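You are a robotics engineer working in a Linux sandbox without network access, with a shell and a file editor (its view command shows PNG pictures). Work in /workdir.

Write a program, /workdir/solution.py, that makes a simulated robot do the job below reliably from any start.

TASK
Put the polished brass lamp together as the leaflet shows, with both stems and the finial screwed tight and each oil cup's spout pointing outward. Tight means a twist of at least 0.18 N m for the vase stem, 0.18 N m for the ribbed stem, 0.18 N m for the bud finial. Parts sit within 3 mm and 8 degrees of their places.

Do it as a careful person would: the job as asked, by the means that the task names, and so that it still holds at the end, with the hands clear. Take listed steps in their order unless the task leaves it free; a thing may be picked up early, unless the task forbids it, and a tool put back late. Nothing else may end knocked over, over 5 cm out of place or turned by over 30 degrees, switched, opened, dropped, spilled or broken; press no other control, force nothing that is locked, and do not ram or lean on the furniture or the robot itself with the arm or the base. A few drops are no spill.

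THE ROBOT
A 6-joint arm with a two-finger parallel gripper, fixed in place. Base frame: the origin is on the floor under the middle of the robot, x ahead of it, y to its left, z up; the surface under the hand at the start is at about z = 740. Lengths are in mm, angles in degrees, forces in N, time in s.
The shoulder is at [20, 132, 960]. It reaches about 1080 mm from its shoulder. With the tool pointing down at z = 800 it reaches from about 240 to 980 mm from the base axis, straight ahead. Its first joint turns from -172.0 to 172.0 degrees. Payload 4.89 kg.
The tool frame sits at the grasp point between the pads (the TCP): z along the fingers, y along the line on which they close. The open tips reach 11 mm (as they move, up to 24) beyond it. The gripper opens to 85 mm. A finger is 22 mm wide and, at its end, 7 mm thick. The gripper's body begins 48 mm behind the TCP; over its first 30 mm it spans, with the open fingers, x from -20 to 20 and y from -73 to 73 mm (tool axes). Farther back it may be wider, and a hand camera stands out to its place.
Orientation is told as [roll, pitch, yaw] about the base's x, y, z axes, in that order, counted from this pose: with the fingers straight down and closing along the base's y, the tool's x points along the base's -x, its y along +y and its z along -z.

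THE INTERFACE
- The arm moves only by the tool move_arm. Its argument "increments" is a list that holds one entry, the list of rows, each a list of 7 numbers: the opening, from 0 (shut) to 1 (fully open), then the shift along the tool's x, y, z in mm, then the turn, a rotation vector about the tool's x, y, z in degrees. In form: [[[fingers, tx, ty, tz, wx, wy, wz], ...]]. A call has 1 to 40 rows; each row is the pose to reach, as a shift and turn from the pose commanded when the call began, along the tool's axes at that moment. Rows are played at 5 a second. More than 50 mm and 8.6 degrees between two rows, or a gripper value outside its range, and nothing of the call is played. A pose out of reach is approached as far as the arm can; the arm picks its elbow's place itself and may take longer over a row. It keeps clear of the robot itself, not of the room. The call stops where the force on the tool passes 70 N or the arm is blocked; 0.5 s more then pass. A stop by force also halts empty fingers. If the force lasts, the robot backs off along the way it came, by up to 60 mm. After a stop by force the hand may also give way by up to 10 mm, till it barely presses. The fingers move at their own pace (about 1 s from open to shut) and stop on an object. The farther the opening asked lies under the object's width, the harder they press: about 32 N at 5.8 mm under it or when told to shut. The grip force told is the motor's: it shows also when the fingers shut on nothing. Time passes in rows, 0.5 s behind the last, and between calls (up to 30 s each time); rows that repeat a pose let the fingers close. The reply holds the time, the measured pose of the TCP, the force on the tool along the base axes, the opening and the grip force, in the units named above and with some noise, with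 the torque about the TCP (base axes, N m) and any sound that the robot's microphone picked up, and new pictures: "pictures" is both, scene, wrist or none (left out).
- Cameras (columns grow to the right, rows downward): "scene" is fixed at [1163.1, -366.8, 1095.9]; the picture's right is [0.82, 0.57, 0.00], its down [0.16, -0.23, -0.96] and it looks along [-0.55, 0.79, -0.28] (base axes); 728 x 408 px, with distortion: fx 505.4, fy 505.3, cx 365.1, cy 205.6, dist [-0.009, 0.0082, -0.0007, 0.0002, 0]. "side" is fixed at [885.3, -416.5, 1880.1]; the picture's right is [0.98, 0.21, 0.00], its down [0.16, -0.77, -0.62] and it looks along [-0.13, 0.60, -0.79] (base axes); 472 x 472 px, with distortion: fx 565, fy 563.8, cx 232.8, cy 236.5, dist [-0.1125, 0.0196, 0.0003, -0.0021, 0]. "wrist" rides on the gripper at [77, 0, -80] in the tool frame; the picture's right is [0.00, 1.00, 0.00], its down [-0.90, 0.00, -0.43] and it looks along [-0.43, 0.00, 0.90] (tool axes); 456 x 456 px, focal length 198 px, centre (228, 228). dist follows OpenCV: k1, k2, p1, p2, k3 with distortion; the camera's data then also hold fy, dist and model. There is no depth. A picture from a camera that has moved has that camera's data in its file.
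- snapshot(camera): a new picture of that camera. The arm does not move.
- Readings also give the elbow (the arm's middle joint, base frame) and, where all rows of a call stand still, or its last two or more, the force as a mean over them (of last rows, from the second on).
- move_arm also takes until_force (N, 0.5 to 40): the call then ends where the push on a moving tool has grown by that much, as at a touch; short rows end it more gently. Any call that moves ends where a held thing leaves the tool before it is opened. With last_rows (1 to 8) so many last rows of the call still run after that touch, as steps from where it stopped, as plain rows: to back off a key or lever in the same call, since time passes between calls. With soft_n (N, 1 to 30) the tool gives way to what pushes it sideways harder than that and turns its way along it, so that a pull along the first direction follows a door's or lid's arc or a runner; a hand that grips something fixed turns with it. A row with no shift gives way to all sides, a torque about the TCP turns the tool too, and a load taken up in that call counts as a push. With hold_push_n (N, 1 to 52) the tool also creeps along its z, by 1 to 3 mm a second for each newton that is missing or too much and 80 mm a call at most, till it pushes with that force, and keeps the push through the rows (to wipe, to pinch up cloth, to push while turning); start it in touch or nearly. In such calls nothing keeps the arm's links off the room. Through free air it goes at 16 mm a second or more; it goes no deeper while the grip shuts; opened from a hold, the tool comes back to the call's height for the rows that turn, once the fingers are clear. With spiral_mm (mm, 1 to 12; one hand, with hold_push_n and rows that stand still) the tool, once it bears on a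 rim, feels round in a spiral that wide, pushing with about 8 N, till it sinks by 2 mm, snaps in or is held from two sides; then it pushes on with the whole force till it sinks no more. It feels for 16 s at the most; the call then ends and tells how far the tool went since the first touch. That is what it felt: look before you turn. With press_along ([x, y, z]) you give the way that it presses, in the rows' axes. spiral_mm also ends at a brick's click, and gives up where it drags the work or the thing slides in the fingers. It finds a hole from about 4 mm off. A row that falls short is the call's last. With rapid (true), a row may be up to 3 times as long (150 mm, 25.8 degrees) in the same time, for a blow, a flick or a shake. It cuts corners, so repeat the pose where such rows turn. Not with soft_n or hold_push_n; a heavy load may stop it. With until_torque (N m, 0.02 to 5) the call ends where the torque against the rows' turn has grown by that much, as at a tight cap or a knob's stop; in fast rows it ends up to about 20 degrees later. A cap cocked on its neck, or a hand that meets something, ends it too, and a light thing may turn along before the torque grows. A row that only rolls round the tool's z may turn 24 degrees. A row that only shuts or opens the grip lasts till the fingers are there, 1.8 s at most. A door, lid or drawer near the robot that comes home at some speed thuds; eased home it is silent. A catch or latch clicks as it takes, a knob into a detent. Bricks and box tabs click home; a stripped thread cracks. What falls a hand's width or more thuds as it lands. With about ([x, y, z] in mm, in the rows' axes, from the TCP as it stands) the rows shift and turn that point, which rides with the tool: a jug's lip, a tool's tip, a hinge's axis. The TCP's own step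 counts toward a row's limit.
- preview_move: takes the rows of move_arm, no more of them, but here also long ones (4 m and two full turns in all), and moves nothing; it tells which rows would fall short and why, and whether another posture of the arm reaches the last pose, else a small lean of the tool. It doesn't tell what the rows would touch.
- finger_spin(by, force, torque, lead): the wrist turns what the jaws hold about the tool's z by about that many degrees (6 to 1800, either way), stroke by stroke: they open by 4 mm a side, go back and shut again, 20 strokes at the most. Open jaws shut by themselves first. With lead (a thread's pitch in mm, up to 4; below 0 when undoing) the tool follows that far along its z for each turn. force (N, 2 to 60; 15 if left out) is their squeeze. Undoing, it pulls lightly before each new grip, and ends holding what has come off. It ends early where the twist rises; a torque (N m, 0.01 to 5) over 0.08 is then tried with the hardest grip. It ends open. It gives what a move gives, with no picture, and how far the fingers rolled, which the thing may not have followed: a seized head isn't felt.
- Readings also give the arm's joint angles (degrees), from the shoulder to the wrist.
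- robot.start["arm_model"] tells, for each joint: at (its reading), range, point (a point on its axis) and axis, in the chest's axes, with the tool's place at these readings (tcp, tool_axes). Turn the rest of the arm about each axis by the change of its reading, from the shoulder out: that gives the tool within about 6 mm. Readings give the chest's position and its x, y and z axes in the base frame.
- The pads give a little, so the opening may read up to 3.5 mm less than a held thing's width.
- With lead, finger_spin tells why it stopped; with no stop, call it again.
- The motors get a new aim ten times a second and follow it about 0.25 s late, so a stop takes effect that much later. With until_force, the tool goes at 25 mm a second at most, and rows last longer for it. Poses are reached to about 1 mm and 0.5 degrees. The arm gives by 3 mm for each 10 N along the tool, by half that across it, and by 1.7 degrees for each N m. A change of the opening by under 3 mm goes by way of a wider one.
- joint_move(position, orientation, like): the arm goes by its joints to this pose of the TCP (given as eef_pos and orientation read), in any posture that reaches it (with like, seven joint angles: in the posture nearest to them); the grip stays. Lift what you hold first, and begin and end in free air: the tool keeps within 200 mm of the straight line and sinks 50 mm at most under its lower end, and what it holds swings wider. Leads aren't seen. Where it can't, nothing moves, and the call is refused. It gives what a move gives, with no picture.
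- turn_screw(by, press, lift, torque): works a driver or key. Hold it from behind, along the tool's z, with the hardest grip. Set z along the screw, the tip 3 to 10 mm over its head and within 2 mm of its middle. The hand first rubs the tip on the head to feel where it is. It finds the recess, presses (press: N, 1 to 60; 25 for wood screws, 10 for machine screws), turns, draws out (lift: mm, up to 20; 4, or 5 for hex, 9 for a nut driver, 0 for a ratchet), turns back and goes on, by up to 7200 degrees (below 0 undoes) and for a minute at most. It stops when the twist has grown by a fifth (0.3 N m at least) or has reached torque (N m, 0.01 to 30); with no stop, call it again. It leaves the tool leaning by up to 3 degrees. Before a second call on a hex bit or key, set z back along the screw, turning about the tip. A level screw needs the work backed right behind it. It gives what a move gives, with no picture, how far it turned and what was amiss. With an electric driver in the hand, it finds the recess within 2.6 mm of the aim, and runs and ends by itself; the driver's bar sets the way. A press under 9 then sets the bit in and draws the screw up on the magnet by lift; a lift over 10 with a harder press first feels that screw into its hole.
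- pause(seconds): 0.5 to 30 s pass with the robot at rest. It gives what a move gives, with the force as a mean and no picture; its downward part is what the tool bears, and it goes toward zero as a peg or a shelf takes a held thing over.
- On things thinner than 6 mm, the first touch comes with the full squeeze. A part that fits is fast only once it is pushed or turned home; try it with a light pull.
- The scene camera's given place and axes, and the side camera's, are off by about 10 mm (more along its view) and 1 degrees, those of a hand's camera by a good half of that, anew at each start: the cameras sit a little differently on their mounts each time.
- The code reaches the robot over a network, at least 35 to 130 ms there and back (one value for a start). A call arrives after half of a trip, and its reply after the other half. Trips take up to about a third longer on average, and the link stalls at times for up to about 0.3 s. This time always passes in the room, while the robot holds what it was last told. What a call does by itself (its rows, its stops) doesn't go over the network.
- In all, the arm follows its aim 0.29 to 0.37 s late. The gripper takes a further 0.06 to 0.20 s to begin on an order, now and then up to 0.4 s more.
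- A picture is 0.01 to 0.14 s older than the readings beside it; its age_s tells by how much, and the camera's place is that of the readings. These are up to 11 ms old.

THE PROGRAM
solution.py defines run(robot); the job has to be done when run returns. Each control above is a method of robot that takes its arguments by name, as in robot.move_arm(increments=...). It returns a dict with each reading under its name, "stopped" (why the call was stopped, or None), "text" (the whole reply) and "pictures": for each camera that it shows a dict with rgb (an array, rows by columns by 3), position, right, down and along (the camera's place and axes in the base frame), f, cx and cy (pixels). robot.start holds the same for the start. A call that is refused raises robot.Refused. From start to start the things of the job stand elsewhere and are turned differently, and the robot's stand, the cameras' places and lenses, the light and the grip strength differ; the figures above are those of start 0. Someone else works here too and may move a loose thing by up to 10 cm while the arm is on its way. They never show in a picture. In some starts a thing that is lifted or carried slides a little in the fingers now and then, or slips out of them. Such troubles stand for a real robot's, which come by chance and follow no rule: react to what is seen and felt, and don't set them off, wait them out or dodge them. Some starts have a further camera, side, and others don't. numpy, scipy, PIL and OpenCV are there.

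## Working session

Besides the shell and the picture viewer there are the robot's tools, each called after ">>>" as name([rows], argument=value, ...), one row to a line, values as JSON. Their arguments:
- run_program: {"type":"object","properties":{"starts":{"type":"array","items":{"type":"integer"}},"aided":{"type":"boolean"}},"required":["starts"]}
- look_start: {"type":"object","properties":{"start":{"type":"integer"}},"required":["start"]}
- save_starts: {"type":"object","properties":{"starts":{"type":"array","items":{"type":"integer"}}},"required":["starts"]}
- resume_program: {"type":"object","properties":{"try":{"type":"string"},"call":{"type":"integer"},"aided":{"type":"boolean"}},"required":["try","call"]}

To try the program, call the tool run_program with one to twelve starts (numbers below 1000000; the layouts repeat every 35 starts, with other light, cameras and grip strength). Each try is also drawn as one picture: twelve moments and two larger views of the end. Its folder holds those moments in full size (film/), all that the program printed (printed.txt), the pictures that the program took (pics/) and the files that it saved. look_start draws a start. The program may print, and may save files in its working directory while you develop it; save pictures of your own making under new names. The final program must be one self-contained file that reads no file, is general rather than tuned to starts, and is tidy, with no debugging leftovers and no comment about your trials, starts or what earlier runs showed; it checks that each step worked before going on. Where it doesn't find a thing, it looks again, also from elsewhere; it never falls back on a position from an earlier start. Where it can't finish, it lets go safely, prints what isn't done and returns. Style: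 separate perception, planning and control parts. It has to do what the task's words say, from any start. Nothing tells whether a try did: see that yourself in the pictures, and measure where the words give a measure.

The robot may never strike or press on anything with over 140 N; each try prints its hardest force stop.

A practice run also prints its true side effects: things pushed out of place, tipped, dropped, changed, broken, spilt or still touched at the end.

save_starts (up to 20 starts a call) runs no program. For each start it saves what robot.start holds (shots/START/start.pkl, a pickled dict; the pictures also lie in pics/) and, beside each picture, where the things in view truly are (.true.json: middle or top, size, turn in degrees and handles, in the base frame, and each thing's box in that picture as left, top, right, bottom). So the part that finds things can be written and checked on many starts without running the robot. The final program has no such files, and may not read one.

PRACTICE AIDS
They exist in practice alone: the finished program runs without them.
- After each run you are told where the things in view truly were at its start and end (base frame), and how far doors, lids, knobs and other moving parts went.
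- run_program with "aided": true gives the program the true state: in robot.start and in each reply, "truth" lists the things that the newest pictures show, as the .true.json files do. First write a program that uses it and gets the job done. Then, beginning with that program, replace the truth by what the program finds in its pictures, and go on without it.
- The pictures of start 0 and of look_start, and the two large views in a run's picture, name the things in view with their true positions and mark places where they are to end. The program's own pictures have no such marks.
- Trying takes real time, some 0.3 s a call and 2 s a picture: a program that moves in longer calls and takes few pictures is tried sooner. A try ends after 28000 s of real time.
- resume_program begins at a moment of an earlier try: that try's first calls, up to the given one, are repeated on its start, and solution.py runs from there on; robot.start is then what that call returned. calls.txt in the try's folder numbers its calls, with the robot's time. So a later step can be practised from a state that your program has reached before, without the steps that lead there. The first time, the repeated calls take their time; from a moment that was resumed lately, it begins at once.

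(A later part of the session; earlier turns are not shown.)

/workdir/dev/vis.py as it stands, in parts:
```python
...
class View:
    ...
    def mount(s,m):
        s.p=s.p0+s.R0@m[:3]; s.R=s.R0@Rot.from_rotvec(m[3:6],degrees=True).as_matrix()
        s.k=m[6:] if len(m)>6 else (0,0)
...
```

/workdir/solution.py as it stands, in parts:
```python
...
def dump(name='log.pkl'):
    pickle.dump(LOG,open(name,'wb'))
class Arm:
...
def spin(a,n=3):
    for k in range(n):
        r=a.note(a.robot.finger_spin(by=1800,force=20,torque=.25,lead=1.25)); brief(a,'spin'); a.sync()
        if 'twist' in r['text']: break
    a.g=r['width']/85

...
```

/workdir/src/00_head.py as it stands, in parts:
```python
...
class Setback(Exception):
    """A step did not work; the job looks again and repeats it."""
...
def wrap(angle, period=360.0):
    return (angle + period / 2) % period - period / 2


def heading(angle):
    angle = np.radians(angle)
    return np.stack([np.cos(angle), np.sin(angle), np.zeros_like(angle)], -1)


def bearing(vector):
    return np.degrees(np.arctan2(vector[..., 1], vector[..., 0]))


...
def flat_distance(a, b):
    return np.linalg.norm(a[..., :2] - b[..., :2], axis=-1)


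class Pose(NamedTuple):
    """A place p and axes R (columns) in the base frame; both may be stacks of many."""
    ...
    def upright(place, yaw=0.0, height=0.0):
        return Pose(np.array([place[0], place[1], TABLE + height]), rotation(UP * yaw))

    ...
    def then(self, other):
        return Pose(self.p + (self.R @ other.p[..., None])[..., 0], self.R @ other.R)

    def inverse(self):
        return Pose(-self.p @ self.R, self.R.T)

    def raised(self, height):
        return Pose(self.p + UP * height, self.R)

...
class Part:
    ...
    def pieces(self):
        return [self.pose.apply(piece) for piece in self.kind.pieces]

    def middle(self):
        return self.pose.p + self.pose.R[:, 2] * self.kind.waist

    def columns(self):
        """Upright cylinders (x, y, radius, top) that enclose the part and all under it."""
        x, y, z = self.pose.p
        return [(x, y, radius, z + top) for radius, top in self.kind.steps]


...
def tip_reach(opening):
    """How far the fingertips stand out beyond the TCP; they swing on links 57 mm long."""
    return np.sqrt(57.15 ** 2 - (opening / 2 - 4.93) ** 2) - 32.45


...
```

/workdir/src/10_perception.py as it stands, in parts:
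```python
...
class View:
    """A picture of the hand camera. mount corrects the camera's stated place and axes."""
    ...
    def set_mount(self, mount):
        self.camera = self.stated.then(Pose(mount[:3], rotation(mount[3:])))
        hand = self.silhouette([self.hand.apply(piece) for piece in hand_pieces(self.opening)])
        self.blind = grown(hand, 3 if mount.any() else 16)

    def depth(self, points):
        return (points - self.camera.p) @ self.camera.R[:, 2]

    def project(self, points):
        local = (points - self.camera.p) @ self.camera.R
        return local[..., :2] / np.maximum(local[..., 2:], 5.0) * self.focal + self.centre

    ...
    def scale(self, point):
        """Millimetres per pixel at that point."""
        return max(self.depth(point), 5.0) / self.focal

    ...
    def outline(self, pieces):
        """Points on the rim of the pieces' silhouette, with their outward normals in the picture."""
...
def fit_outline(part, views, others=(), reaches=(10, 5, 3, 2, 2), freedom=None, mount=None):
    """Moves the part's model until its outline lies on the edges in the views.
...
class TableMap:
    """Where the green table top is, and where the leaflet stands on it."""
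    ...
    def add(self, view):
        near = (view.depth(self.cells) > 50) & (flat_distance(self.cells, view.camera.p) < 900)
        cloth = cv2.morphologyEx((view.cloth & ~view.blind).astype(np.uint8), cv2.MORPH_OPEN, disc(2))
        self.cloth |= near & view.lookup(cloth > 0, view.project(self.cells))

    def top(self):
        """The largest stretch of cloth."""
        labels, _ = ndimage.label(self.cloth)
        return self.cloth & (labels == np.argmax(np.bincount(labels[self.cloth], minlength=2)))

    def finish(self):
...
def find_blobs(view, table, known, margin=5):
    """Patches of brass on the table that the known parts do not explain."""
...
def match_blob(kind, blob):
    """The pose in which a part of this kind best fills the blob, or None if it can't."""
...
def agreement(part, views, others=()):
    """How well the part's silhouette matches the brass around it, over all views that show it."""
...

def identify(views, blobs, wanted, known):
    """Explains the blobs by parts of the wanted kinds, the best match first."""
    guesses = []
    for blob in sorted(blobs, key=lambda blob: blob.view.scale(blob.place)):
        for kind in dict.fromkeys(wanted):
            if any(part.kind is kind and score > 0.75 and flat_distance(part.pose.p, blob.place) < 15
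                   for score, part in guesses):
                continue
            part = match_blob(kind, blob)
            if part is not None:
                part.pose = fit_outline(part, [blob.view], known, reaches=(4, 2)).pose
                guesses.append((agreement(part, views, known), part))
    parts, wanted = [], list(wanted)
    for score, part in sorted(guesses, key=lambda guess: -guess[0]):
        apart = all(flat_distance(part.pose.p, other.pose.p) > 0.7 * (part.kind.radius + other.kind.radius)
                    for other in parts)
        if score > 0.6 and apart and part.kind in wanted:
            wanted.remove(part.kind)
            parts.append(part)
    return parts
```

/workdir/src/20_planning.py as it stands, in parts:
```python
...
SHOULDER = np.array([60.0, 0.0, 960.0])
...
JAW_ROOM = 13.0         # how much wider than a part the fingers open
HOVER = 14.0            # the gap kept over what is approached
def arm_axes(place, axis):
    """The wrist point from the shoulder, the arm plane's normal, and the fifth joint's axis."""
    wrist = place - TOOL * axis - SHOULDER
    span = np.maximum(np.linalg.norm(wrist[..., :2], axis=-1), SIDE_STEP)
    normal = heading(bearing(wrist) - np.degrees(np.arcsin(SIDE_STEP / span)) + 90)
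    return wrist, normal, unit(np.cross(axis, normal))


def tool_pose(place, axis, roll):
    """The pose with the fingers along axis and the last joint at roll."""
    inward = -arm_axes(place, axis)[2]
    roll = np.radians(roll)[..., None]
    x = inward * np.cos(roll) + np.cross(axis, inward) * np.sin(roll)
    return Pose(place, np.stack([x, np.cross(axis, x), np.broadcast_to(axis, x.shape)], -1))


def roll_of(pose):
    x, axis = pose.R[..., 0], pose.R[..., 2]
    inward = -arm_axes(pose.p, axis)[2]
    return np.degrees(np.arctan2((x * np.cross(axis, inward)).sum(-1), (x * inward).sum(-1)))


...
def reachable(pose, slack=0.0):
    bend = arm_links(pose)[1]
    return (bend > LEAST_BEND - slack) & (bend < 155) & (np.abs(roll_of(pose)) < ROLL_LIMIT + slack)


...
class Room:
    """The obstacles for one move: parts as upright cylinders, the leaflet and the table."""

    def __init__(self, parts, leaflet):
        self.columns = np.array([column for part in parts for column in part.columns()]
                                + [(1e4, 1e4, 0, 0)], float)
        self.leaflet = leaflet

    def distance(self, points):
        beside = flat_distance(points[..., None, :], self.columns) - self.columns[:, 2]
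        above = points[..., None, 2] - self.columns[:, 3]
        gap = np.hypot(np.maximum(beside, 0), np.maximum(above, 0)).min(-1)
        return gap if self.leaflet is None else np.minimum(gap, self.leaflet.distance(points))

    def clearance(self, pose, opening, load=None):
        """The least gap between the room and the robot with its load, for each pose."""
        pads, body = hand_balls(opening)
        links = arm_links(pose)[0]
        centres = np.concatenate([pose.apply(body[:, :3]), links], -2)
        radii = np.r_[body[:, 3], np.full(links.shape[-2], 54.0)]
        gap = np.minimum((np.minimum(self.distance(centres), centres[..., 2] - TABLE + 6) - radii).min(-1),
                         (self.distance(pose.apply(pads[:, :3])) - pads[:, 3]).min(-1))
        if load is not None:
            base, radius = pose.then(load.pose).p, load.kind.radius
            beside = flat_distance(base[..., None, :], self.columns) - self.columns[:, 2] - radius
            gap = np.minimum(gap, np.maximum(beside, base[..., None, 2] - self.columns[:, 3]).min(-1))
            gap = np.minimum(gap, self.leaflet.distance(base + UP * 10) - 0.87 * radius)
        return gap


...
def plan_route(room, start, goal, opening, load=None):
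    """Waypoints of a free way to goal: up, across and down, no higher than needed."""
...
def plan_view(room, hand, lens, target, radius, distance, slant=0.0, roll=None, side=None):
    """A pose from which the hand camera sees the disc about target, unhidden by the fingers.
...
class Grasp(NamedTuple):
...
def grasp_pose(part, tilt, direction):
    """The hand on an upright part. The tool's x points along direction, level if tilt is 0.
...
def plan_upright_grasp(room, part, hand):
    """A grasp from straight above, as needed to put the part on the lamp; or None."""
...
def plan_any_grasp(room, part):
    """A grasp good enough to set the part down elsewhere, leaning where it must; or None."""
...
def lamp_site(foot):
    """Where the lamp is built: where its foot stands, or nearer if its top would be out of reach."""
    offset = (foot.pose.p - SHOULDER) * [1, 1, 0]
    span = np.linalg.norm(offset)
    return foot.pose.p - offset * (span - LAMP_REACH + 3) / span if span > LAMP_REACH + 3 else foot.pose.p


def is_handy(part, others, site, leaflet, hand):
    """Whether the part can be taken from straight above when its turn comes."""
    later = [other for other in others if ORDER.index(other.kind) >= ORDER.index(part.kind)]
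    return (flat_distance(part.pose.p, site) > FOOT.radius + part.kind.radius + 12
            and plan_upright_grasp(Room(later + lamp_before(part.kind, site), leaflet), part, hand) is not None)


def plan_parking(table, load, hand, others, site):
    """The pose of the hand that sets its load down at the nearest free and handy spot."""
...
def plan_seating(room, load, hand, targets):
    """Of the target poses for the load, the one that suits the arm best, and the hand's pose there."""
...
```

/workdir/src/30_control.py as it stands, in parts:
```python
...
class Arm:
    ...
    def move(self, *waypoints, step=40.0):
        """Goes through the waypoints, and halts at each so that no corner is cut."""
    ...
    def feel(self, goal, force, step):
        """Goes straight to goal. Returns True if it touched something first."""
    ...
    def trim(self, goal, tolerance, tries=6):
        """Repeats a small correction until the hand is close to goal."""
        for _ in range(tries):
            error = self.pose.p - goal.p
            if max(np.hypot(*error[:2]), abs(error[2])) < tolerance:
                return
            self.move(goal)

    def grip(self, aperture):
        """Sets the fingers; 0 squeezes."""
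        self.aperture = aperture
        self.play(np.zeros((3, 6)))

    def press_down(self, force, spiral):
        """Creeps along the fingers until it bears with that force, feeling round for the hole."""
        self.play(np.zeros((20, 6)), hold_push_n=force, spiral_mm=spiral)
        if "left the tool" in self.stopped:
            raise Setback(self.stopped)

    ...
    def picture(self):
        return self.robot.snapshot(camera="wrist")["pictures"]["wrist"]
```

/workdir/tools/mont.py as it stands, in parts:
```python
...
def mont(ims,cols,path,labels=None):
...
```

```bash
cd /workdir && cat > src/40_job.py <<'EOF'
# ======================================================================================
# The job
# ======================================================================================

TIGHT = 0.18
SPIN_TORQUE = 0.5   # read while the wrist turns; the twist that stays is about 0.6 of it
MOST_SETBACKS = 25


class Job:
    def __init__(self, robot):
        self.arm = Arm(robot)
        self.mount = np.zeros(6)
        self.lens = View(robot.start["pictures"]["wrist"], self.arm.pose, self.arm.width, self.mount)
        self.table = TableMap()
        self.loose = []     # parts on the table
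        self.lamp = []      # parts in their places, from the foot up
        self.load = None    # the part in the hand, with its pose in the tool frame
        self.surveyed = False
        self.setbacks = 0

    @property
    def remaining(self):
        return list(ORDER[len(self.lamp):])

    @property
    def site(self):
        return lamp_site(self.lamp[0])

    def others(self, part=None):
        return [other for other in self.loose + self.lamp if other is not part]

    def room(self, without=None):
        return Room(self.others(without), self.table.leaflet, 0.0 if self.surveyed else RIBBED.height)

    # ---- moving and looking ----

    def travel(self, goal):
        opening = max(self.arm.width, self.arm.aperture)
        way = plan_route(self.room(), self.arm.pose, goal, opening, self.load)
        self.arm.move(*way, step=30.0 if self.load else 45.0)

    def rise(self):
        """Lifts the hand straight up, and its load with it, until it is clear of all under it."""
        room, start = self.room(), self.arm.pose
        heights = np.arange(0.0, 200.0, 4.0)
        poses = Pose(start.p + UP * heights[:, None], np.repeat(start.R[None], len(heights), 0))
        tips = poses.p + poses.R[..., 2] * tip_reach(self.arm.width)
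        gap = np.minimum(room.distance(tips), room.clearance(poses, self.arm.width, self.load))
        last = max(np.sum(reachable(poses, 8.0)) - 1, 0)
        best = min(np.argmax(gap >= 12) if (gap >= 12).any() else last, last)
        if best:
            self.arm.move(poses.at(best), step=14.0)

    def look(self):
        return View(self.arm.picture(), self.arm.pose, self.arm.width, self.mount)

    def look_at(self, target, radius, distance, **wishes):
        self.travel(plan_view(self.room(), self.arm.pose, self.lens, target, radius, distance, **wishes))
        if self.arm.aperture < OPEN:
            self.arm.grip(OPEN)
        return self.look()

    # ---- finding the parts ----

    def sweep(self, roll):
        """Pictures from high up, along the table as far as it goes."""
        views, first = [], bearing(self.arm.pose.p - SHOULDER)
        for angles in (first + np.arange(0, 141, 20), first - np.arange(20, 141, 20)):
            for angle in angles[np.abs(angles) < 150]:
                ahead = self.table.cells[self.table.top()] - SHOULDER
                ahead = ahead[np.abs(wrap(bearing(ahead) - angle)) < 11]
                if views and np.sum(np.hypot(*ahead[:, :2].T) < 1100) < 200:
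                    break
                place = SHOULDER + heading(angle) * 700 + UP * 150
                self.travel(tool_pose(place, -UP, np.array(roll)))
                if self.arm.aperture < OPEN:
                    self.arm.grip(OPEN)
                views.append(self.look())
                self.table.add(views[-1])
        return views

    def calibrate(self, overview):
        """Fits the hand camera's mount to pictures of the foot or the drip plate."""
        discs = [part for view in overview for blob in find_blobs(view, self.table, [])
                 for part in [match_blob(FOOT, blob)]
                 if blob.whole and part is not None and agreement(part, [view]) > 0.7]
        if not discs:
            raise Setback("neither the foot nor the drip plate was seen")
        place = min(discs, key=lambda part: abs(flat_distance(part.pose.p, SHOULDER) - 600)).pose.p
        outward = bearing(place - SHOULDER)
        views = [self.look_at(place, FOOT.radius, distance, slant=slant, roll=roll, side=outward + 180 - roll)
                 for roll, distance, slant in ((120, 225, 20), (60, 320, 0), (0, 225, 20), (0, 215, 0),
                                               (-120, 225, 20))]
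        fit = fit_mount(place, views)
        self.mount = fit.mount
        for view in [self.lens, *overview, *views]:
            view.set_mount(self.mount)
        return views

    def survey(self):
        """Finds the lamp and every part that is not yet in it."""
        overview = self.sweep((90, -90, 45, -45)[self.setbacks % 4])
        if self.table.leaflet is None:
            self.table.finish()
        views = overview + ([] if self.mount.any() else self.calibrate(overview))
        wanted = self.remaining
        self.loose = [part for part in self.loose
                      if agreement(part, views, self.others(part)) > 0.65]
        for part in self.loose:
            wanted.remove(part.kind)
        for slant, side in ((25, None), (5, None), (30, 90), (30, 270)):
            if not wanted:
                break
            known, guesses = self.others(), []
            hints = [blob.place for view in views for blob in find_blobs(view, self.table, known)
                     if view.scale(blob.place) < 2.8]
            while hints:
                place = min(hints, key=lambda hint: flat_distance(hint, self.arm.pose.p))
                views.append(self.look_at(place, 45, 225, slant=slant,
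                                          side=side and side + bearing(place - SHOULDER)))
                guesses += guess_parts(views[-1], self.table, wanted, known)
                sure = [part for part in guesses if agreement(part, views, known) > 0.72]
                hints = [hint for hint in hints if flat_distance(hint, place) > 30
                         and all(flat_distance(hint, part.pose.p) > part.kind.radius + 18 for part in sure)]
            for part in choose_parts(guesses, views, wanted, known):
                wanted.remove(part.kind)
                self.loose.append(part)
        if wanted:
            raise Setback("not found: " + ", ".join(kind.name for kind in wanted))
        self.surveyed = True

    def locate(self, part):
        """Measures a loose part's pose from close above, and makes sure of the room around it."""
        kind, others = part.kind, self.others(part)
        for _ in range(3):
            view = self.look_at(part.middle(), kind.radius + 6, 105 + 1.1 * kind.radius + 0.4 * kind.height)
            found = choose_parts(guess_parts(view, self.table, [kind], others), [view], [kind], others)
            if not found:
                break
            fit = fit_outline(found[0], [view], others)
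            shift, part.pose = flat_distance(fit.pose.p, part.pose.p), fit.pose
            if any(flat_distance(blob.place, part.pose.p) < 150
                   for blob in find_blobs(view, self.table, self.others(), 10)):
                raise Setback(f"something has been moved near the {kind.name}")
            if shift < 20 and fit.support > 0.6:
                return
        raise Setback(f"the {kind.name} is not where it was")

    # ---- handling ----

    def close_on(self, part, grasp):
        """Lowers the fingers round the part and shuts them."""
        arm, kind = self.arm, part.kind
        arm.grip(kind.width + JAW_ROOM)
        self.travel(grasp.pose.raised(grasp.lift))
        fit = fit_outline(part, [self.look()], self.others(part), reaches=(6, 3, 2))
        if fit.support < 0.4 or flat_distance(fit.pose.p, part.pose.p) > 3:
            raise Setback(f"the {kind.name} is not under the hand")
        if arm.feel(grasp.pose, 4.0, 4.0) and arm.pose.p[2] > grasp.pose.p[2] + 2.5:
            raise Setback(f"the hand met something on its way to the {kind.name}")
        arm.trim(grasp.pose, 0.6)
        arm.grip(0.0)
        if not -3.5 < arm.width - kind.width < 2.5:
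            raise Setback(f"the fingers did not close properly on the {kind.name}")

    def pick(self, part, grasp):
        self.close_on(part, grasp)
        held = self.arm.pose.inverse().then(part.pose)
        self.load = Part(part.kind, Pose(held.p * [1, 0, 1], held.R))
        self.loose.remove(part)
        self.arm.move(self.arm.pose.raised(12), step=6.0)

    def held(self):
        return Part(self.load.kind, self.arm.pose.then(self.load.pose))

    def release(self):
        self.arm.grip(self.load.kind.width + JAW_ROOM)
        self.load = None

    def set_down(self):
        """Puts the load on a free spot of the table that is well within reach."""
        pose = plan_parking(self.table, self.load, self.arm.pose, self.others(), self.site)
        self.travel(pose.raised(HOVER + 6))
        self.arm.feel(pose.raised(-2), 2.0 + 0.03 * self.load.kind.radius, 1.5)
        held = self.held()
        self.loose.append(Part(held.kind, Pose.upright(held.pose.p, held.pose.yaw)))
        self.release()
        self.rise()

    def bring_in(self, part):
        """Moves a part to where it can be taken from straight above."""
        self.locate(part)
        grasp = plan_any_grasp(self.room(part), part)
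        if grasp is None:
            raise Setback(f"the {part.kind.name} cannot be reached")
        self.pick(part, grasp)
        self.set_down()

    def draw_in_foot(self):
        """Slides the foot nearer by its rod, so that the top of the lamp will be in reach."""
        foot = self.lamp[0]
        self.locate(foot)
        shift = self.site - foot.pose.p
        pose = grasp_pose(foot, 0, bearing(shift) + 90)
        self.close_on(foot, Grasp(pose, FOOT.height - FOOT.tip + HOVER, 0.0))
        self.arm.move(Pose(self.arm.pose.p + shift, pose.R), step=3.0)
        foot.pose = Pose.upright(foot.pose.p + shift)
        self.arm.grip(30.0)
        self.rise()
        self.locate(foot)

    # ---- building the lamp ----

    def places(self, kind):
        """The poses in the lamp that a part of this kind may take."""
        site = self.lamp[0].pose.p
        ring = next((part.pose for part in self.lamp if part.kind is RING), None)
        if kind is CUP:
            pegs = [Pose.upright(ring.p + heading(yaw) * PEG_CIRCLE, yaw, CUP.seat)
                    for yaw in ring.yaw + np.arange(0.0, 360.0, 72.0)]
            pegs = [peg for peg in pegs if all(flat_distance(peg.p, part.pose.p) > 20 for part in self.lamp)]
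            return sorted(pegs, key=lambda peg: -flat_distance(peg.p, SHOULDER))
        first = {RING: bearing(arm_axes(site, -UP)[2]) + 180, BOWL: ring and ring.yaw + 4}.get(kind, 0.0)
        return [Pose.upright(site, first + yaw, kind.seat) for yaw in np.arange(0.0, 360.0, kind.period or 10.0)]

    def insert(self):
        """Lowers the load onto its rod or peg until it bears, and returns its place."""
        arm, kind = self.arm, self.load.kind
        place, pose = plan_seating(self.room(), self.load, arm.pose, self.places(kind))
        above = kind.entry - kind.seat
        self.travel(pose.raised(above + HOVER))
        arm.feel(pose.raised(above + 3), 4.0, 3.0)
        arm.trim(pose.raised(above + 3), 0.5)
        for _ in range(2):
            arm.press_down(6.0, 4.0)
            proud = self.held().pose.p[2] - place.p[2] - (THREAD if kind.screwed else 0.0)
            if abs(proud) < 2.0:
                return place
        raise Setback(f"the {kind.name} did not go down to its seat")

    def tighten(self, kind):
        """Screws down the part between the fingers, and feels that it is tight."""
        arm, rolled = self.arm, 0.0
        for _ in range(4):
            rolled += arm.spin(1800, SPIN_TORQUE)
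            if arm.stopped:
                break
        arm.grip(0.0)
        slack = arm.twist()
        arm.roll(5.0)
        twist = arm.twist(8)
        arm.grip(kind.width + JAW_ROOM)
        print("TIGHT", kind.name, rolled, slack, twist)

    def measure_ring(self):
        ring = next(part for part in self.lamp if part.kind is RING)
        view = self.look_at(ring.pose.p, RING.radius + 10, 215)
        fit = fit_outline(ring, [view], self.others(ring), reaches=(14, 8, 5, 3, 2, 2))
        if fit.support < 0.5:
            raise Setback("the ring was not seen in its place")
        ring.pose = fit.pose

    def check_cup(self, cup):
        view = self.look_at(cup.pose.p + UP * CUP.height, CUP.radius + 6, 150)
        fit = fit_outline(cup, [view], self.others(cup))
        print("CUP", fit.support, fit.count, fit.pose.p - cup.pose.p, wrap(fit.pose.yaw - cup.pose.yaw))

    def add_to_lamp(self, part):
        kind = part.kind
        self.locate(part)
        grasp = plan_upright_grasp(self.room(part), part, self.arm.pose)
        if grasp is None:
            return
        self.pick(part, grasp)
        placed = Part(kind, self.insert())
        self.lamp.append(placed)
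        if kind.screwed:
            self.load = None
            self.tighten(kind)
        else:
            self.release()
        self.rise()
        if kind is RIBBED:
            self.measure_ring()
        if kind is CUP:
            self.check_cup(placed)

    def next_step(self):
        hand = self.arm.pose
        if not self.surveyed:
            return self.survey()
        if not self.lamp:
            foot = next(part for part in self.loose if part.kind is FOOT)
            self.locate(foot)
            self.loose.remove(foot)
            return self.lamp.append(foot)
        awkward = [part for part in self.loose
                   if not is_handy(part, [other for other in self.loose if other is not part], self.site,
                                   self.table.leaflet, hand)]
        if awkward:
            return self.bring_in(max(awkward, key=lambda part: getattr(
                plan_any_grasp(self.room(part), part), "gap", -1)))
        if flat_distance(self.site, self.lamp[0].pose.p) > 1:
            return self.draw_in_foot()
        return self.add_to_lamp(min((part for part in self.loose if part.kind is self.remaining[0]),
                                    key=lambda part: abs(wrap(part.pose.yaw - bearing(SHOULDER - part.pose.p)))))

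    def recover(self):
        """Frees the hand after a setback; the table is then looked over again."""
        if self.load and self.arm.width < self.load.kind.width / 3:
            self.load = None
        if self.load:
            self.rise()
            self.set_down()
        elif self.arm.aperture == 0.0:
            self.arm.grip(min(self.arm.width + JAW_ROOM, OPEN))
        self.rise()
        self.surveyed = False
        self.rise()

    def assemble(self):
        step = self.next_step
        while self.remaining and self.setbacks < MOST_SETBACKS:
            try:
                step()
                step = self.next_step
            except Setback as setback:
                print(f"Looking again: {setback}")
                self.setbacks += 1
                step = self.recover


def run(robot):
    job = Job(robot)
    job.assemble()
    if job.remaining:
        print("Not done: " + ", ".join(kind.name for kind in job.remaining))
EOF
python - <<'EOF'
import re
p='/workdir/src/10_perception.py'
s=open(p).read()
i=s.index('def identify(')
s=s[:i]+'''def guess_parts(view, table, wanted, known):
    """For each near blob in the view, the parts of the wanted kinds that it might be."""
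    guesses = [match_blob(kind, blob) for blob in find_blobs(view, table, known)
               if view.scale(blob.place) < 1.8 for kind in dict.fromkeys(wanted)]
    return [Part(part.kind, fit_outline(part, [view], known, reaches=(4, 2)).pose)
            for part in guesses if part is not None]


def choose_parts(guesses, views, wanted, known):
    """The guesses that agree best with the views, no more of a kind than are wanted."""
    parts, wanted = [], list(wanted)
    scored = sorted(((agreement(part, views, known), part) for part in guesses), key=lambda guess: -guess[0])
    for score, part in scored:
        apart = all(flat_distance(part.pose.p, other.pose.p) > 0.7 * (part.kind.radius + other.kind.radius)
                    for other in parts)
        if score > 0.6 and apart and part.kind in wanted:
            wanted.remove(part.kind)
            parts.append(part)
    return parts


def fit_mount(place, views):
    """The correction of the camera's mount, from views of the foot or the drip plate at place."""
    fits = []
    for kind in (FOOT, PLATE):
        for view in views:
            view.set_mount(np.zeros(6))
        fits.append(fit_outline(Part(kind, Pose.upright(place)), views, mount=np.zeros(6),
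                                reaches=(24, 16, 10, 6, 3, 2, 2, 2)))
    best = max(fits, key=lambda fit: fit.support)
    if best.support < 0.7:
        raise Setback("the hand camera could not be calibrated")
    return best
'''
open(p,'w').write(s)
p='/workdir/src/20_planning.py'
s=open(p).read()
s=s.replace('''    """The obstacles for one move: parts as upright cylinders, the leaflet and the table."""

    def __init__(self, parts, leaflet):
        self.columns = np.array([column for part in parts for column in part.columns()]
                                + [(1e4, 1e4, 0, 0)], float)
''','''    """The obstacles for one move: parts as upright cylinders, the leaflet and the table.

    unknown is the height up to which the table may bear parts that have not been found yet.
    """

    def __init__(self, parts, leaflet, unknown=0.0):
        self.columns = np.array([column for part in parts for column in part.columns()]
                                + [(0, 0, 1e4, TABLE + unknown if unknown else 0)], float)
''')
open(p,'w').write(s)
EOF
cat > dev/debug.py <<'EOF'


# ---------------- dev only ----------------
import pickle as _pk, time as _time, traceback as _tb
np.set_printoptions(precision=2, suppress=True, linewidth=200)
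_KINDS = {k.name: k for k in ORDER}
_VIEWS = []
_S = dict(job=None, truth=None)
def _truth_part(t):
    k = _KINDS[t['name']]; c = np.array(t['centre'], float)
    yaw = t['yaw'] + {'oil cup': -90, 'five-armed ring': -90, 'lipped bowl': 54}.get(k.name, 0)
    if k is CUP: c = c - 4.5 * heading(np.array(float(yaw)))
    if k is RING: c = c - 6.3 * heading(np.array(float(yaw)))
    c[2] = t['foot_top_z'][0]
    return c, yaw, t['tilt']
def _err(part):
    T = [t for t in (_S['truth'] or []) if t['name'] == part.kind.name]
    if not T: return ''
    c, yaw, tilt = min((_truth_part(t) for t in T), key=lambda x: np.linalg.norm(x[0] - part.pose.p))
    return f"err {part.pose.p - c} yaw {wrap(part.pose.yaw - yaw, part.kind.period) if part.kind.period else 0:.1f} tilt {tilt}"
def _now(): return _S['job'].arm.reading['t']
_SKIP = ('t:', 'eef', 'orient', 'contact', 'wrist_t', 'width', 'gripper_f', 'joint', 'elbow', 'chest', 'truth')
def _extra(r): return ' | '.join(l for l in r['text'].split('\n') if not l.startswith(_SKIP))[:300]
def _patch(cls, name, before=None, after=None):
    f = getattr(cls, name) if cls else globals()[name]
    def g(*a, **k):
        if before: before(*a, **k)
        r = f(*a, **k)
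        if after: after(r, *a, **k)
        return r
    if cls: setattr(cls, name, g)
    else: globals()[name] = g
def _after_call(r, arm, control, **k):
    rd = arm.reading; job = _S['job']
    if rd.get('truth'): _S['truth'] = rd['truth']
    ex = _extra(rd)
    if control != 'move_arm' or rd['stopped'] or 'sound' in ex or 'reach' in ex or 'hold_push_n' in k:
        print(f"      [{rd['t']}] {control} {rd['eef_pos']} w {rd['width']} F {rd['contact_force']} {ex}")
    if job and job.load and _S.get('trace'):
        print(f"      [{rd['t']}] held w {rd['width']} z {job.held().pose.p[2]-TABLE:.1f} {_err(job.held())}")
_patch(Arm, 'call', after=_after_call)
def _picture(self):
    r = self.robot.snapshot(camera='wrist')
    if r.get('truth'): _S['truth'] = r['truth']
    _VIEWS.append(dict(t=r['t'], picture=r['pictures']['wrist'], hand=tuple(self.pose), width=self.width, truth=r.get('truth'),
                       stage=[f.name for f in _tb.extract_stack()[-9:-1] if f.name != 'g'], mount=_S['job'].mount,
                       parts=[(p.kind.name, tuple(p.pose)) for p in _S['job'].others()],
                       load=_S['job'].load and (_S['job'].load.kind.name, tuple(_S['job'].load.pose))))
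    return r['pictures']['wrist']
Arm.picture = _picture
_patch(Job, '__init__', before=lambda job, robot: _S.update(job=job))
def _show_survey(r, job):
    print(f"[{_now()}] survey done, {len(_VIEWS)} pictures, leaflet {job.table.leaflet.pose.p} {job.table.leaflet.pose.yaw:.0f}")
    for p in job.loose: print('    ', p.kind.name, p.pose.p, _err(p))
_patch(Job, 'survey', after=_show_survey)
_patch(None, 'fit_mount', after=lambda r, *a: print('mount', r.mount, r.support, r.pose.p))
_patch(None, 'fit_outline', after=lambda r, *a, **k: _S.update(fit=r))
def _fit(): f = _S['fit']; return f"support {f.support:.2f}/{f.count}"
_patch(Job, 'locate', after=lambda r, job, part: print(f"[{_now()}] located {part.kind.name} {part.pose.p} {_fit()} {_err(part)}"))
_patch(Job, 'close_on', after=lambda r, job, part, grasp: print(f"[{_now()}]   grip w {job.arm.width} tilt {180-grasp.pose.tilt:.0f} gap {grasp.gap:.1f} roll {roll_of(grasp.pose):.0f} hover {_fit()} {_S['fit'].pose.p-part.pose.p}"))
_patch(Job, 'insert', after=lambda r, job: print(f"[{_now()}]   inserted {job.held().pose.p - r.p} {_err(job.held())}"))
_patch(Job, 'set_down', after=lambda r, job: print(f"[{_now()}]   set down {job.loose[-1].pose.p} {_err(job.loose[-1])}"))
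_patch(Job, 'measure_ring', after=lambda r, job: print(f"[{_now()}]   ring {_fit()} {_S['fit'].pose.p-job.lamp[0].pose.p} {_err(job.lamp[4])}"))
_run = run
def run(robot):
    t0 = _time.process_time()
    try:
        _dev_setup()
        _run(robot)
    except _Stop:
        pass
    except Exception:
        print(_tb.format_exc())
    print('cpu', round(_time.process_time() - t0), 'sim', _now(), 'setbacks', _S['job'].setbacks)
    _pk.dump(_VIEWS, open('views.pkl', 'wb'))
class _Stop(Exception): pass
def _stop(*a, **k): raise _Stop()
def _dev_setup(): pass
EOF
cat > build.sh <<'EOF'
#!/bin/bash
# build.sh [dev [extra file]]
cd /workdir
python - "$@" <<'PY'
import sys,glob
s='\n\n\n'.join(open(f).read().strip('\n') for f in sorted(glob.glob('src/*.py')))+'\n'
if len(sys.argv)>1:
    s+=open('dev/debug.py').read()
    for f in sys.argv[2:]: s+=open(f).read()
open('solution.py','w').write(s)
compile(s,'solution.py','exec')
PY
EOF
chmod +x build.sh
cat > dev/x_survey.py <<'EOF'
def _dev_setup():
    _patch(Job, 'survey', after=_stop)
    _patch(Job, 'recover', before=_stop)
EOF
./build.sh dev dev/x_survey.py
```

```text
(no output)
```

>>> run_program(starts=[0], aided=true)

```text
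start 0: the program ran to its end; ended at 4 s after 2 calls; force stops 0; side effects: none; picture: runs/009_start0/film.png
truly, at the start (base frame, mm): lamp foot middle [693.0, 515.0, 779.0], turned -37.0 degrees; drip plate middle [486.0, 378.0, 751.0], turned -39.0 degrees; large bead middle [357.0, 483.0, 747.0], turned 135.0 degrees; five-armed ring middle [593.0, 689.0, 751.0], turned 130.0 degrees; oil cup middle [730.0, 311.0, 754.0], turned -155.0 degrees; oil cup middle [1020.0, 155.0, 754.0], turned -33.0 degrees; oil cup middle [894.0, 91.0, 754.0], turned -30.0 degrees; oil cup middle [622.0, 188.0, 754.0], turned -152.0 degrees; oil cup middle [618.0, 312.0, 754.0], turned 20.0 degrees; lipped bowl middle [893.0, 506.0, 752.0], turned -49.0 degrees; small bead middle [775.0, 230.0, 746.0], turned 118.0 degrees; vase stem middle [516.0, 791.0, 781.0], turned 56.0 degrees; ribbed stem middle [442.0, 733.0, 785.0], turned 121.0 degrees; bud finial middle [677.0, 252.0, 761.0], turned -149.0 degrees
truly, at the end (base frame, mm): lamp foot middle [693.0, 515.0, 779.0], turned -37.0 degrees; drip plate middle [486.0, 378.0, 751.0], turned -39.0 degrees; large bead middle [357.0, 483.0, 747.0], turned 135.0 degrees; five-armed ring middle [593.0, 689.0, 751.0], turned 130.0 degrees; oil cup middle [730.0, 311.0, 754.0], turned -155.0 degrees; oil cup middle [1020.0, 155.0, 754.0], turned -33.0 degrees; oil cup middle [894.0, 91.0, 754.0], turned -30.0 degrees; oil cup middle [622.0, 188.0, 754.0], turned -152.0 degrees; oil cup middle [618.0, 312.0, 754.0], turned 20.0 degrees; lipped bowl middle [893.0, 506.0, 752.0], turned -49.0 degrees; small bead middle [775.0, 230.0, 746.0], turned 118.0 degrees; vase stem middle [516.0, 791.0, 781.0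], turned 56.0 degrees; ribbed stem middle [442.0, 733.0, 785.0], turned 121.0 degrees; bud finial middle [677.0, 252.0, 761.0], turned -149.0 degrees
Traceback (most recent call last):
  File "solution.py", line 1409, in run
    _run(robot)
    ~~~~^^^^^^^
  File "solution.py", line 1338, in run
    job.assemble()
    ~~~~~~~~~~~~^^
  File "solution.py", line 1328, in assemble
    step()
    ~~~~^^
  File "solution.py", line 1294, in next_step
    return self.survey()
           ~~~~~~~~~~~^^
  File "solution.py", line 1368, in g
    r = f(*a, **k)
  File "solution.py", line 1368, in g
    r = f(*a, **k)
  File "solution.py", line 1105, in survey
    overview = self.sweep((90, -90, 45, -45)[self.setbacks % 4])
  File "solution.py", line 1081, in sweep
    views.append(self.look())
                 ~~~~~~~~~^^
  File "solution.py", line 1058, in look
    return View(self.arm.picture(), self.arm.pose, self.arm.width, self.mount)
                ~~~~~~~~~~~~~~~~^^
  File "solution.py", line 1385, in _picture
    _VIEWS.append(dict(t=r['t'], picture=r['pictures']['wrist'], hand=tuple(self.pose), width=self.width, truth=r.get('truth'),
                         ~^^^^^
KeyError: 't'

cpu 0 sim 4.1 setbacks 0
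```

```bash
cd /workdir && sed -i "s/dict(t=r\['t'\], picture/dict(t=_now(), picture/" dev/debug.py && ./build.sh dev dev/x_survey.py
```

```text
(no output)
```

>>> run_program(starts=[0], aided=true)

```text
start 0: the program ran to its end; ended at 87 s after 38 calls; force stops 0; side effects: none; picture: runs/010_start0/film.png
truly, at the start (base frame, mm): lamp foot middle [693.0, 515.0, 779.0], turned -37.0 degrees; drip plate middle [486.0, 378.0, 751.0], turned -39.0 degrees; large bead middle [357.0, 483.0, 747.0], turned 135.0 degrees; five-armed ring middle [593.0, 689.0, 751.0], turned 130.0 degrees; oil cup middle [730.0, 311.0, 754.0], turned -155.0 degrees; oil cup middle [1020.0, 155.0, 754.0], turned -33.0 degrees; oil cup middle [894.0, 91.0, 754.0], turned -30.0 degrees; oil cup middle [622.0, 188.0, 754.0], turned -152.0 degrees; oil cup middle [618.0, 312.0, 754.0], turned 20.0 degrees; lipped bowl middle [893.0, 506.0, 752.0], turned -49.0 degrees; small bead middle [775.0, 230.0, 746.0], turned 118.0 degrees; vase stem middle [516.0, 791.0, 781.0], turned 56.0 degrees; ribbed stem middle [442.0, 733.0, 785.0], turned 121.0 degrees; bud finial middle [677.0, 252.0, 761.0], turned -149.0 degrees
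truly, at the end (base frame, mm): lamp foot middle [693.0, 515.0, 779.0], turned -37.0 degrees; drip plate middle [486.0, 378.0, 751.0], turned -39.0 degrees; large bead middle [357.0, 483.0, 747.0], turned 135.0 degrees; five-armed ring middle [593.0, 689.0, 751.0], turned 130.0 degrees; oil cup middle [730.0, 311.0, 754.0], turned -155.0 degrees; oil cup middle [1020.0, 155.0, 754.0], turned -33.0 degrees; oil cup middle [894.0, 91.0, 754.0], turned -30.0 degrees; oil cup middle [622.0, 188.0, 754.0], turned -152.0 degrees; oil cup middle [618.0, 312.0, 754.0], turned 20.0 degrees; lipped bowl middle [893.0, 506.0, 752.0], turned -49.0 degrees; small bead middle [775.0, 230.0, 746.0], turned 118.0 degrees; vase stem middle [516.0, 791.0, 781.0], turned 56.0 degrees; ribbed stem middle [442.0, 733.0, 785.0], turned 121.0 degrees; bud finial middle [677.0, 252.0, 761.0], turned -149.0 degrees
mount [ 4.65 -1.77 -4.5   0.12 -0.11  0.59] 0.9985835694050992 [485.22 378.96 740.  ]
[86.6] survey done, 19 pictures, leaflet [852.47 627.87 740.  ] 46
     lamp foot [692.93 515.79 740.  ] err [-0.07  0.79  0.  ] yaw 0.0 tilt 0
     drip plate [485.76 379.   740.  ] err [-0.24  1.    0.  ] yaw 0.0 tilt 0
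     lipped bowl [892.62 506.89 740.  ] err [-0.38  0.89  0.  ] yaw 0.6 tilt 0
     large bead [357.27 484.42 740.  ] err [0.27 1.42 0.  ] yaw 0.0 tilt 0
     oil cup [731.89 308.03 740.  ] err [-0.01  1.1   0.  ] yaw -1.0 tilt 0
     vase stem [515.2  792.53 740.  ] err [-0.8   1.53  0.  ] yaw 0.0 tilt 0
     oil cup [616.4  317.43 740.  ] err [-0.06  1.2   0.  ] yaw 1.2 tilt 0
     small bead [775.75 231.28 740.  ] err [0.75 1.28 0.  ] yaw 0.0 tilt 0
     ribbed stem [441.27 733.86 740.  ] err [-0.73  0.86  0.  ] yaw 0.0 tilt 0
     bud finial [676.83 253.64 740.  ] err [-0.17  1.64  0.  ] yaw 0.0 tilt 0
     five-armed ring [587.23 686.55 740.  ] err [-0.94  1.6   0.  ] yaw -0.0 tilt 0
     oil cup [893.9   93.75 740.  ] err [-2.35 -1.15  0.  ] yaw 150.6 tilt 0
     oil cup [622.49 187.38 740.  ] err [-1.62  3.36  0.  ] yaw -147.6 tilt 0
     oil cup [1021.87  161.11  740.  ] err [-0.58  2.34  0.  ] yaw 120.4 tilt 0
cpu 26 sim 86.6 setbacks 0
```

```bash
cd /workdir && cat > dev/lib.py <<'EOF'
import sys,pickle,glob,os
os.chdir('/workdir')
exec(''.join(open(f).read()+'\n' for f in sorted(glob.glob('src/*.py'))))
sys.path.insert(0,'tools'); from mont import *
np.set_printoptions(precision=2,suppress=True,linewidth=200)
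KINDS={k.name:k for k in ORDER}
def rundir(n): return glob.glob(f'runs/{int(n):03d}_*')[0]
def recs(n): return pickle.load(open(rundir(n)+'/views.pkl','rb'))
def view_of(r,mount=None): return View(r['picture'],Pose(*r['hand']),r['width'],r['mount'] if mount is None else mount)
def parts_of(r): return [Part(KINDS[n],Pose(*p)) for n,p in r['parts']]
def truth_parts(r):
    out=[]
    for t in r['truth'] or []:
        if t['name'] not in KINDS: continue
        k=KINDS[t['name']]; c=np.array(t['centre'],float)
        yaw=t['yaw']+{'oil cup':-90,'five-armed ring':-90,'lipped bowl':54}.get(k.name,0)
        if k is CUP: c=c-4.5*heading(np.array(float(yaw)))
        if k is RING: c=c-6.3*heading(np.array(float(yaw)))
        out.append(Part(k,Pose.upright(c,yaw,t['foot_top_z'][0]-TABLE)))
    return out
def show(v,parts=(),zoom=1,gamma=.7,crop=None,half=75):
    im=(255*(v.image/255)**gamma).astype(np.uint8)
    if zoom!=1: im=cv2.resize(im,None,fx=zoom,fy=zoom,interpolation=cv2.INTER_CUBIC)
    for p in parts:
        if v.depth(p.pose.p)<20: continue
        P,N=v.outline(p.pieces())
        for u in np.round((v.project(P)+.5)*zoom-.5).astype(int)[::2 if zoom<2 else 1]:
            if (u>=0).all() and (u<456*zoom).all(): im[u[1],u[0]]=(0,255,255)
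    if crop is not None:
        c=np.clip(v.project(crop),half,456-half); a=((c-half)*zoom).astype(int); im=im[a[1]:a[1]+2*half*zoom,a[0]:a[0]+2*half*zoom]
    return im
EOF
cat > tmp/t.py <<'EOF'
exec(open('/workdir/dev/lib.py').read())
R=recs(10); m=R[-1]['mount']
mont([show(view_of(r,m)) for r in R[:20]],5,'tmp/a.png',[f"{i} {r['stage'][-3:-1]}" for i,r in enumerate(R)])
im=cv2.imread('tmp/a.png'); cv2.imwrite('tmp/a.png',cv2.resize(im,None,fx=.8,fy=.8,interpolation=cv2.INTER_AREA))
EOF
python tmp/t.py
```

```text
(no output)
```

View /workdir/tmp/a.png

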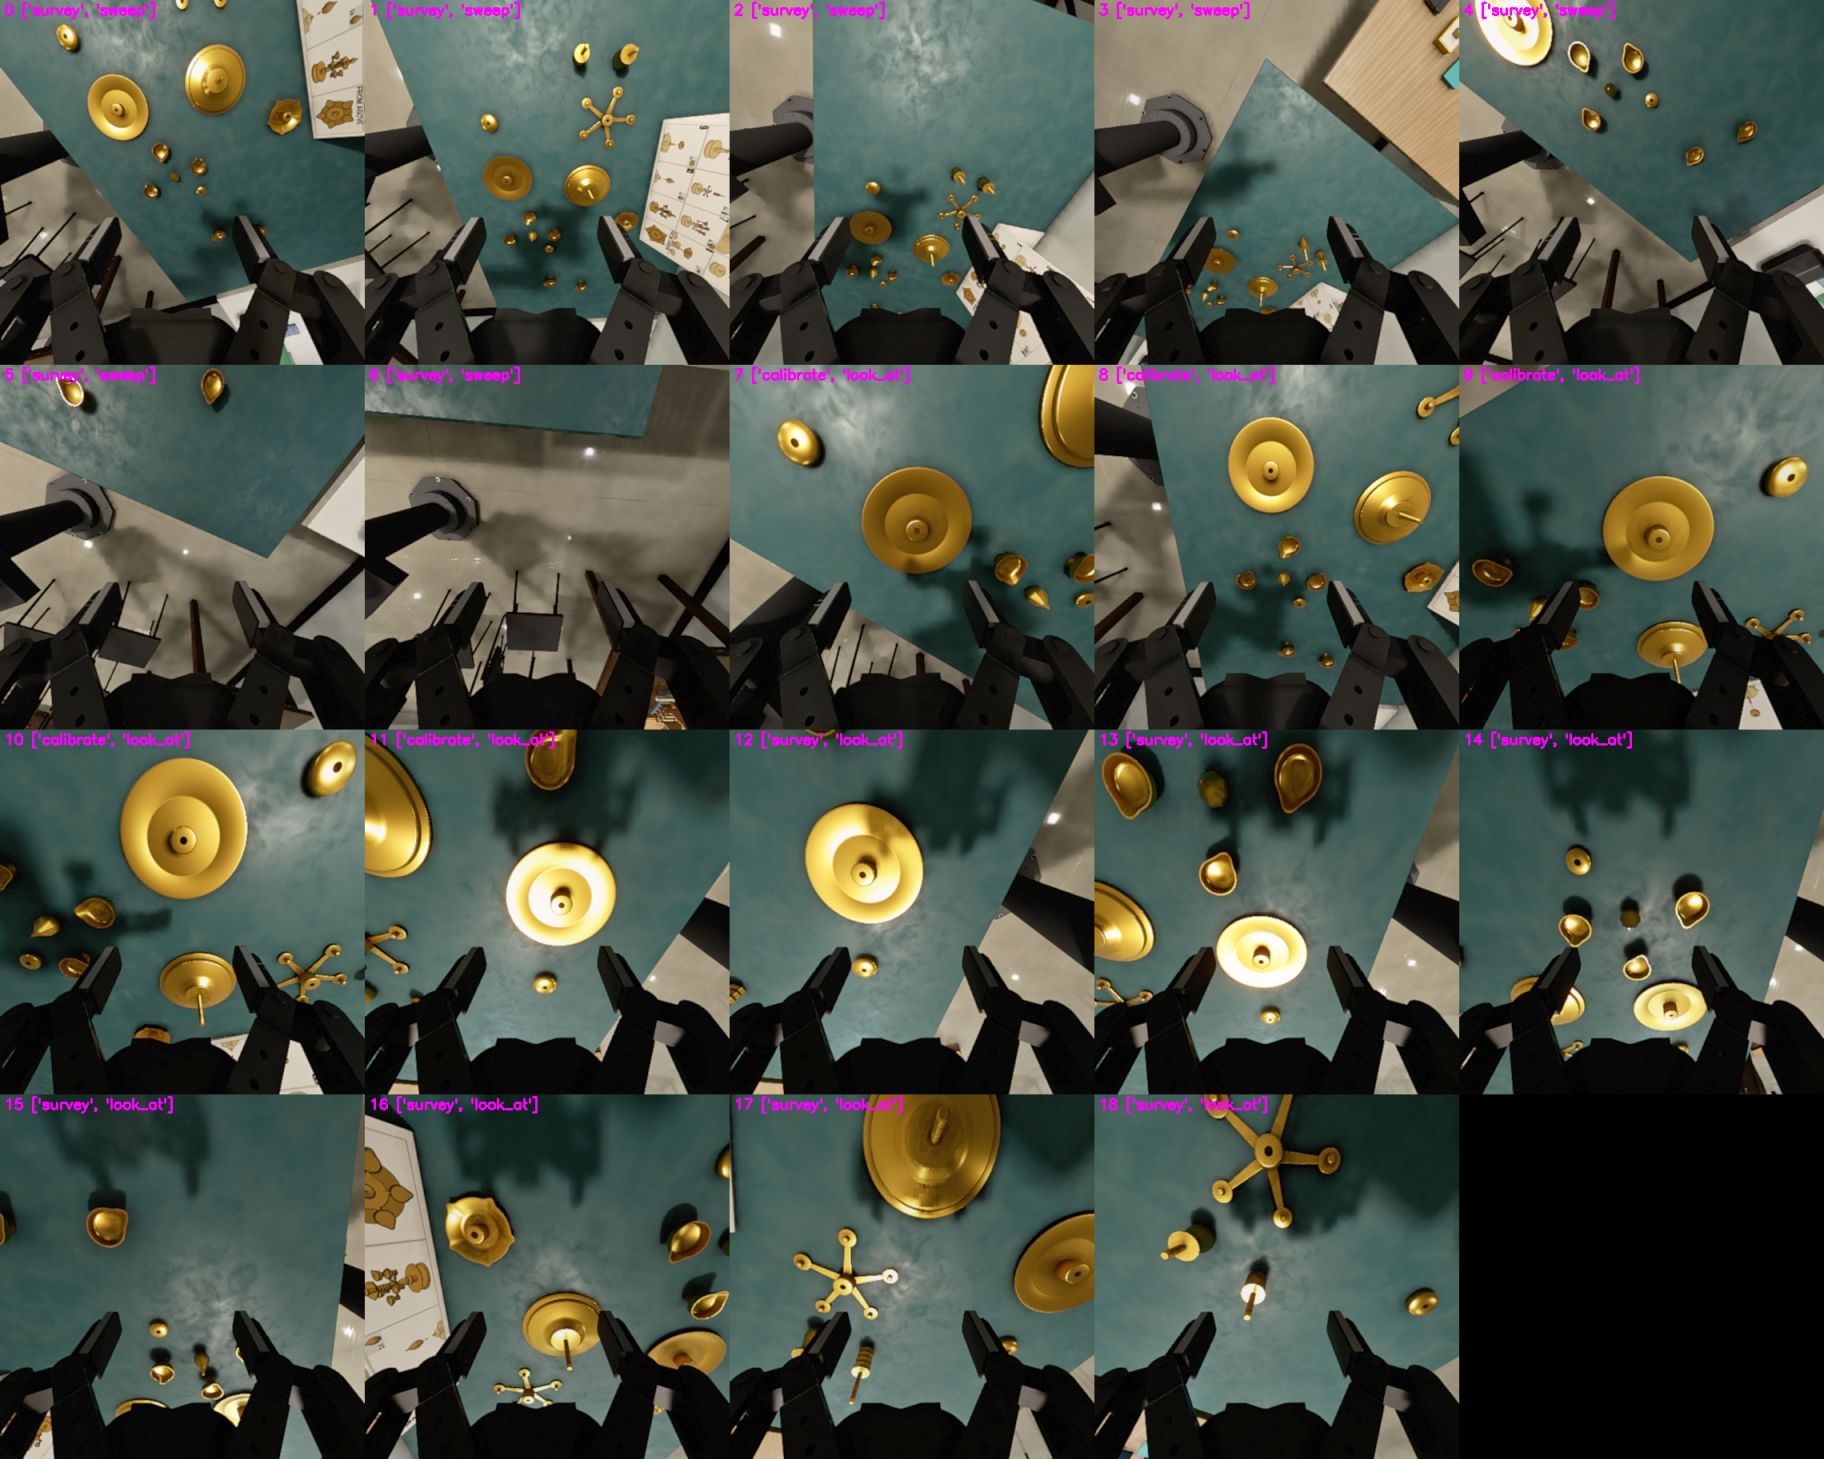

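```bash
cd /workdir && cat > dev/x_trace.py <<'EOF'
def _dev_setup():
    global MOST_SETBACKS
    MOST_SETBACKS = 3
    _S['trace'] = True
EOF
./build.sh dev dev/x_trace.py
```

```text
(no output)
```

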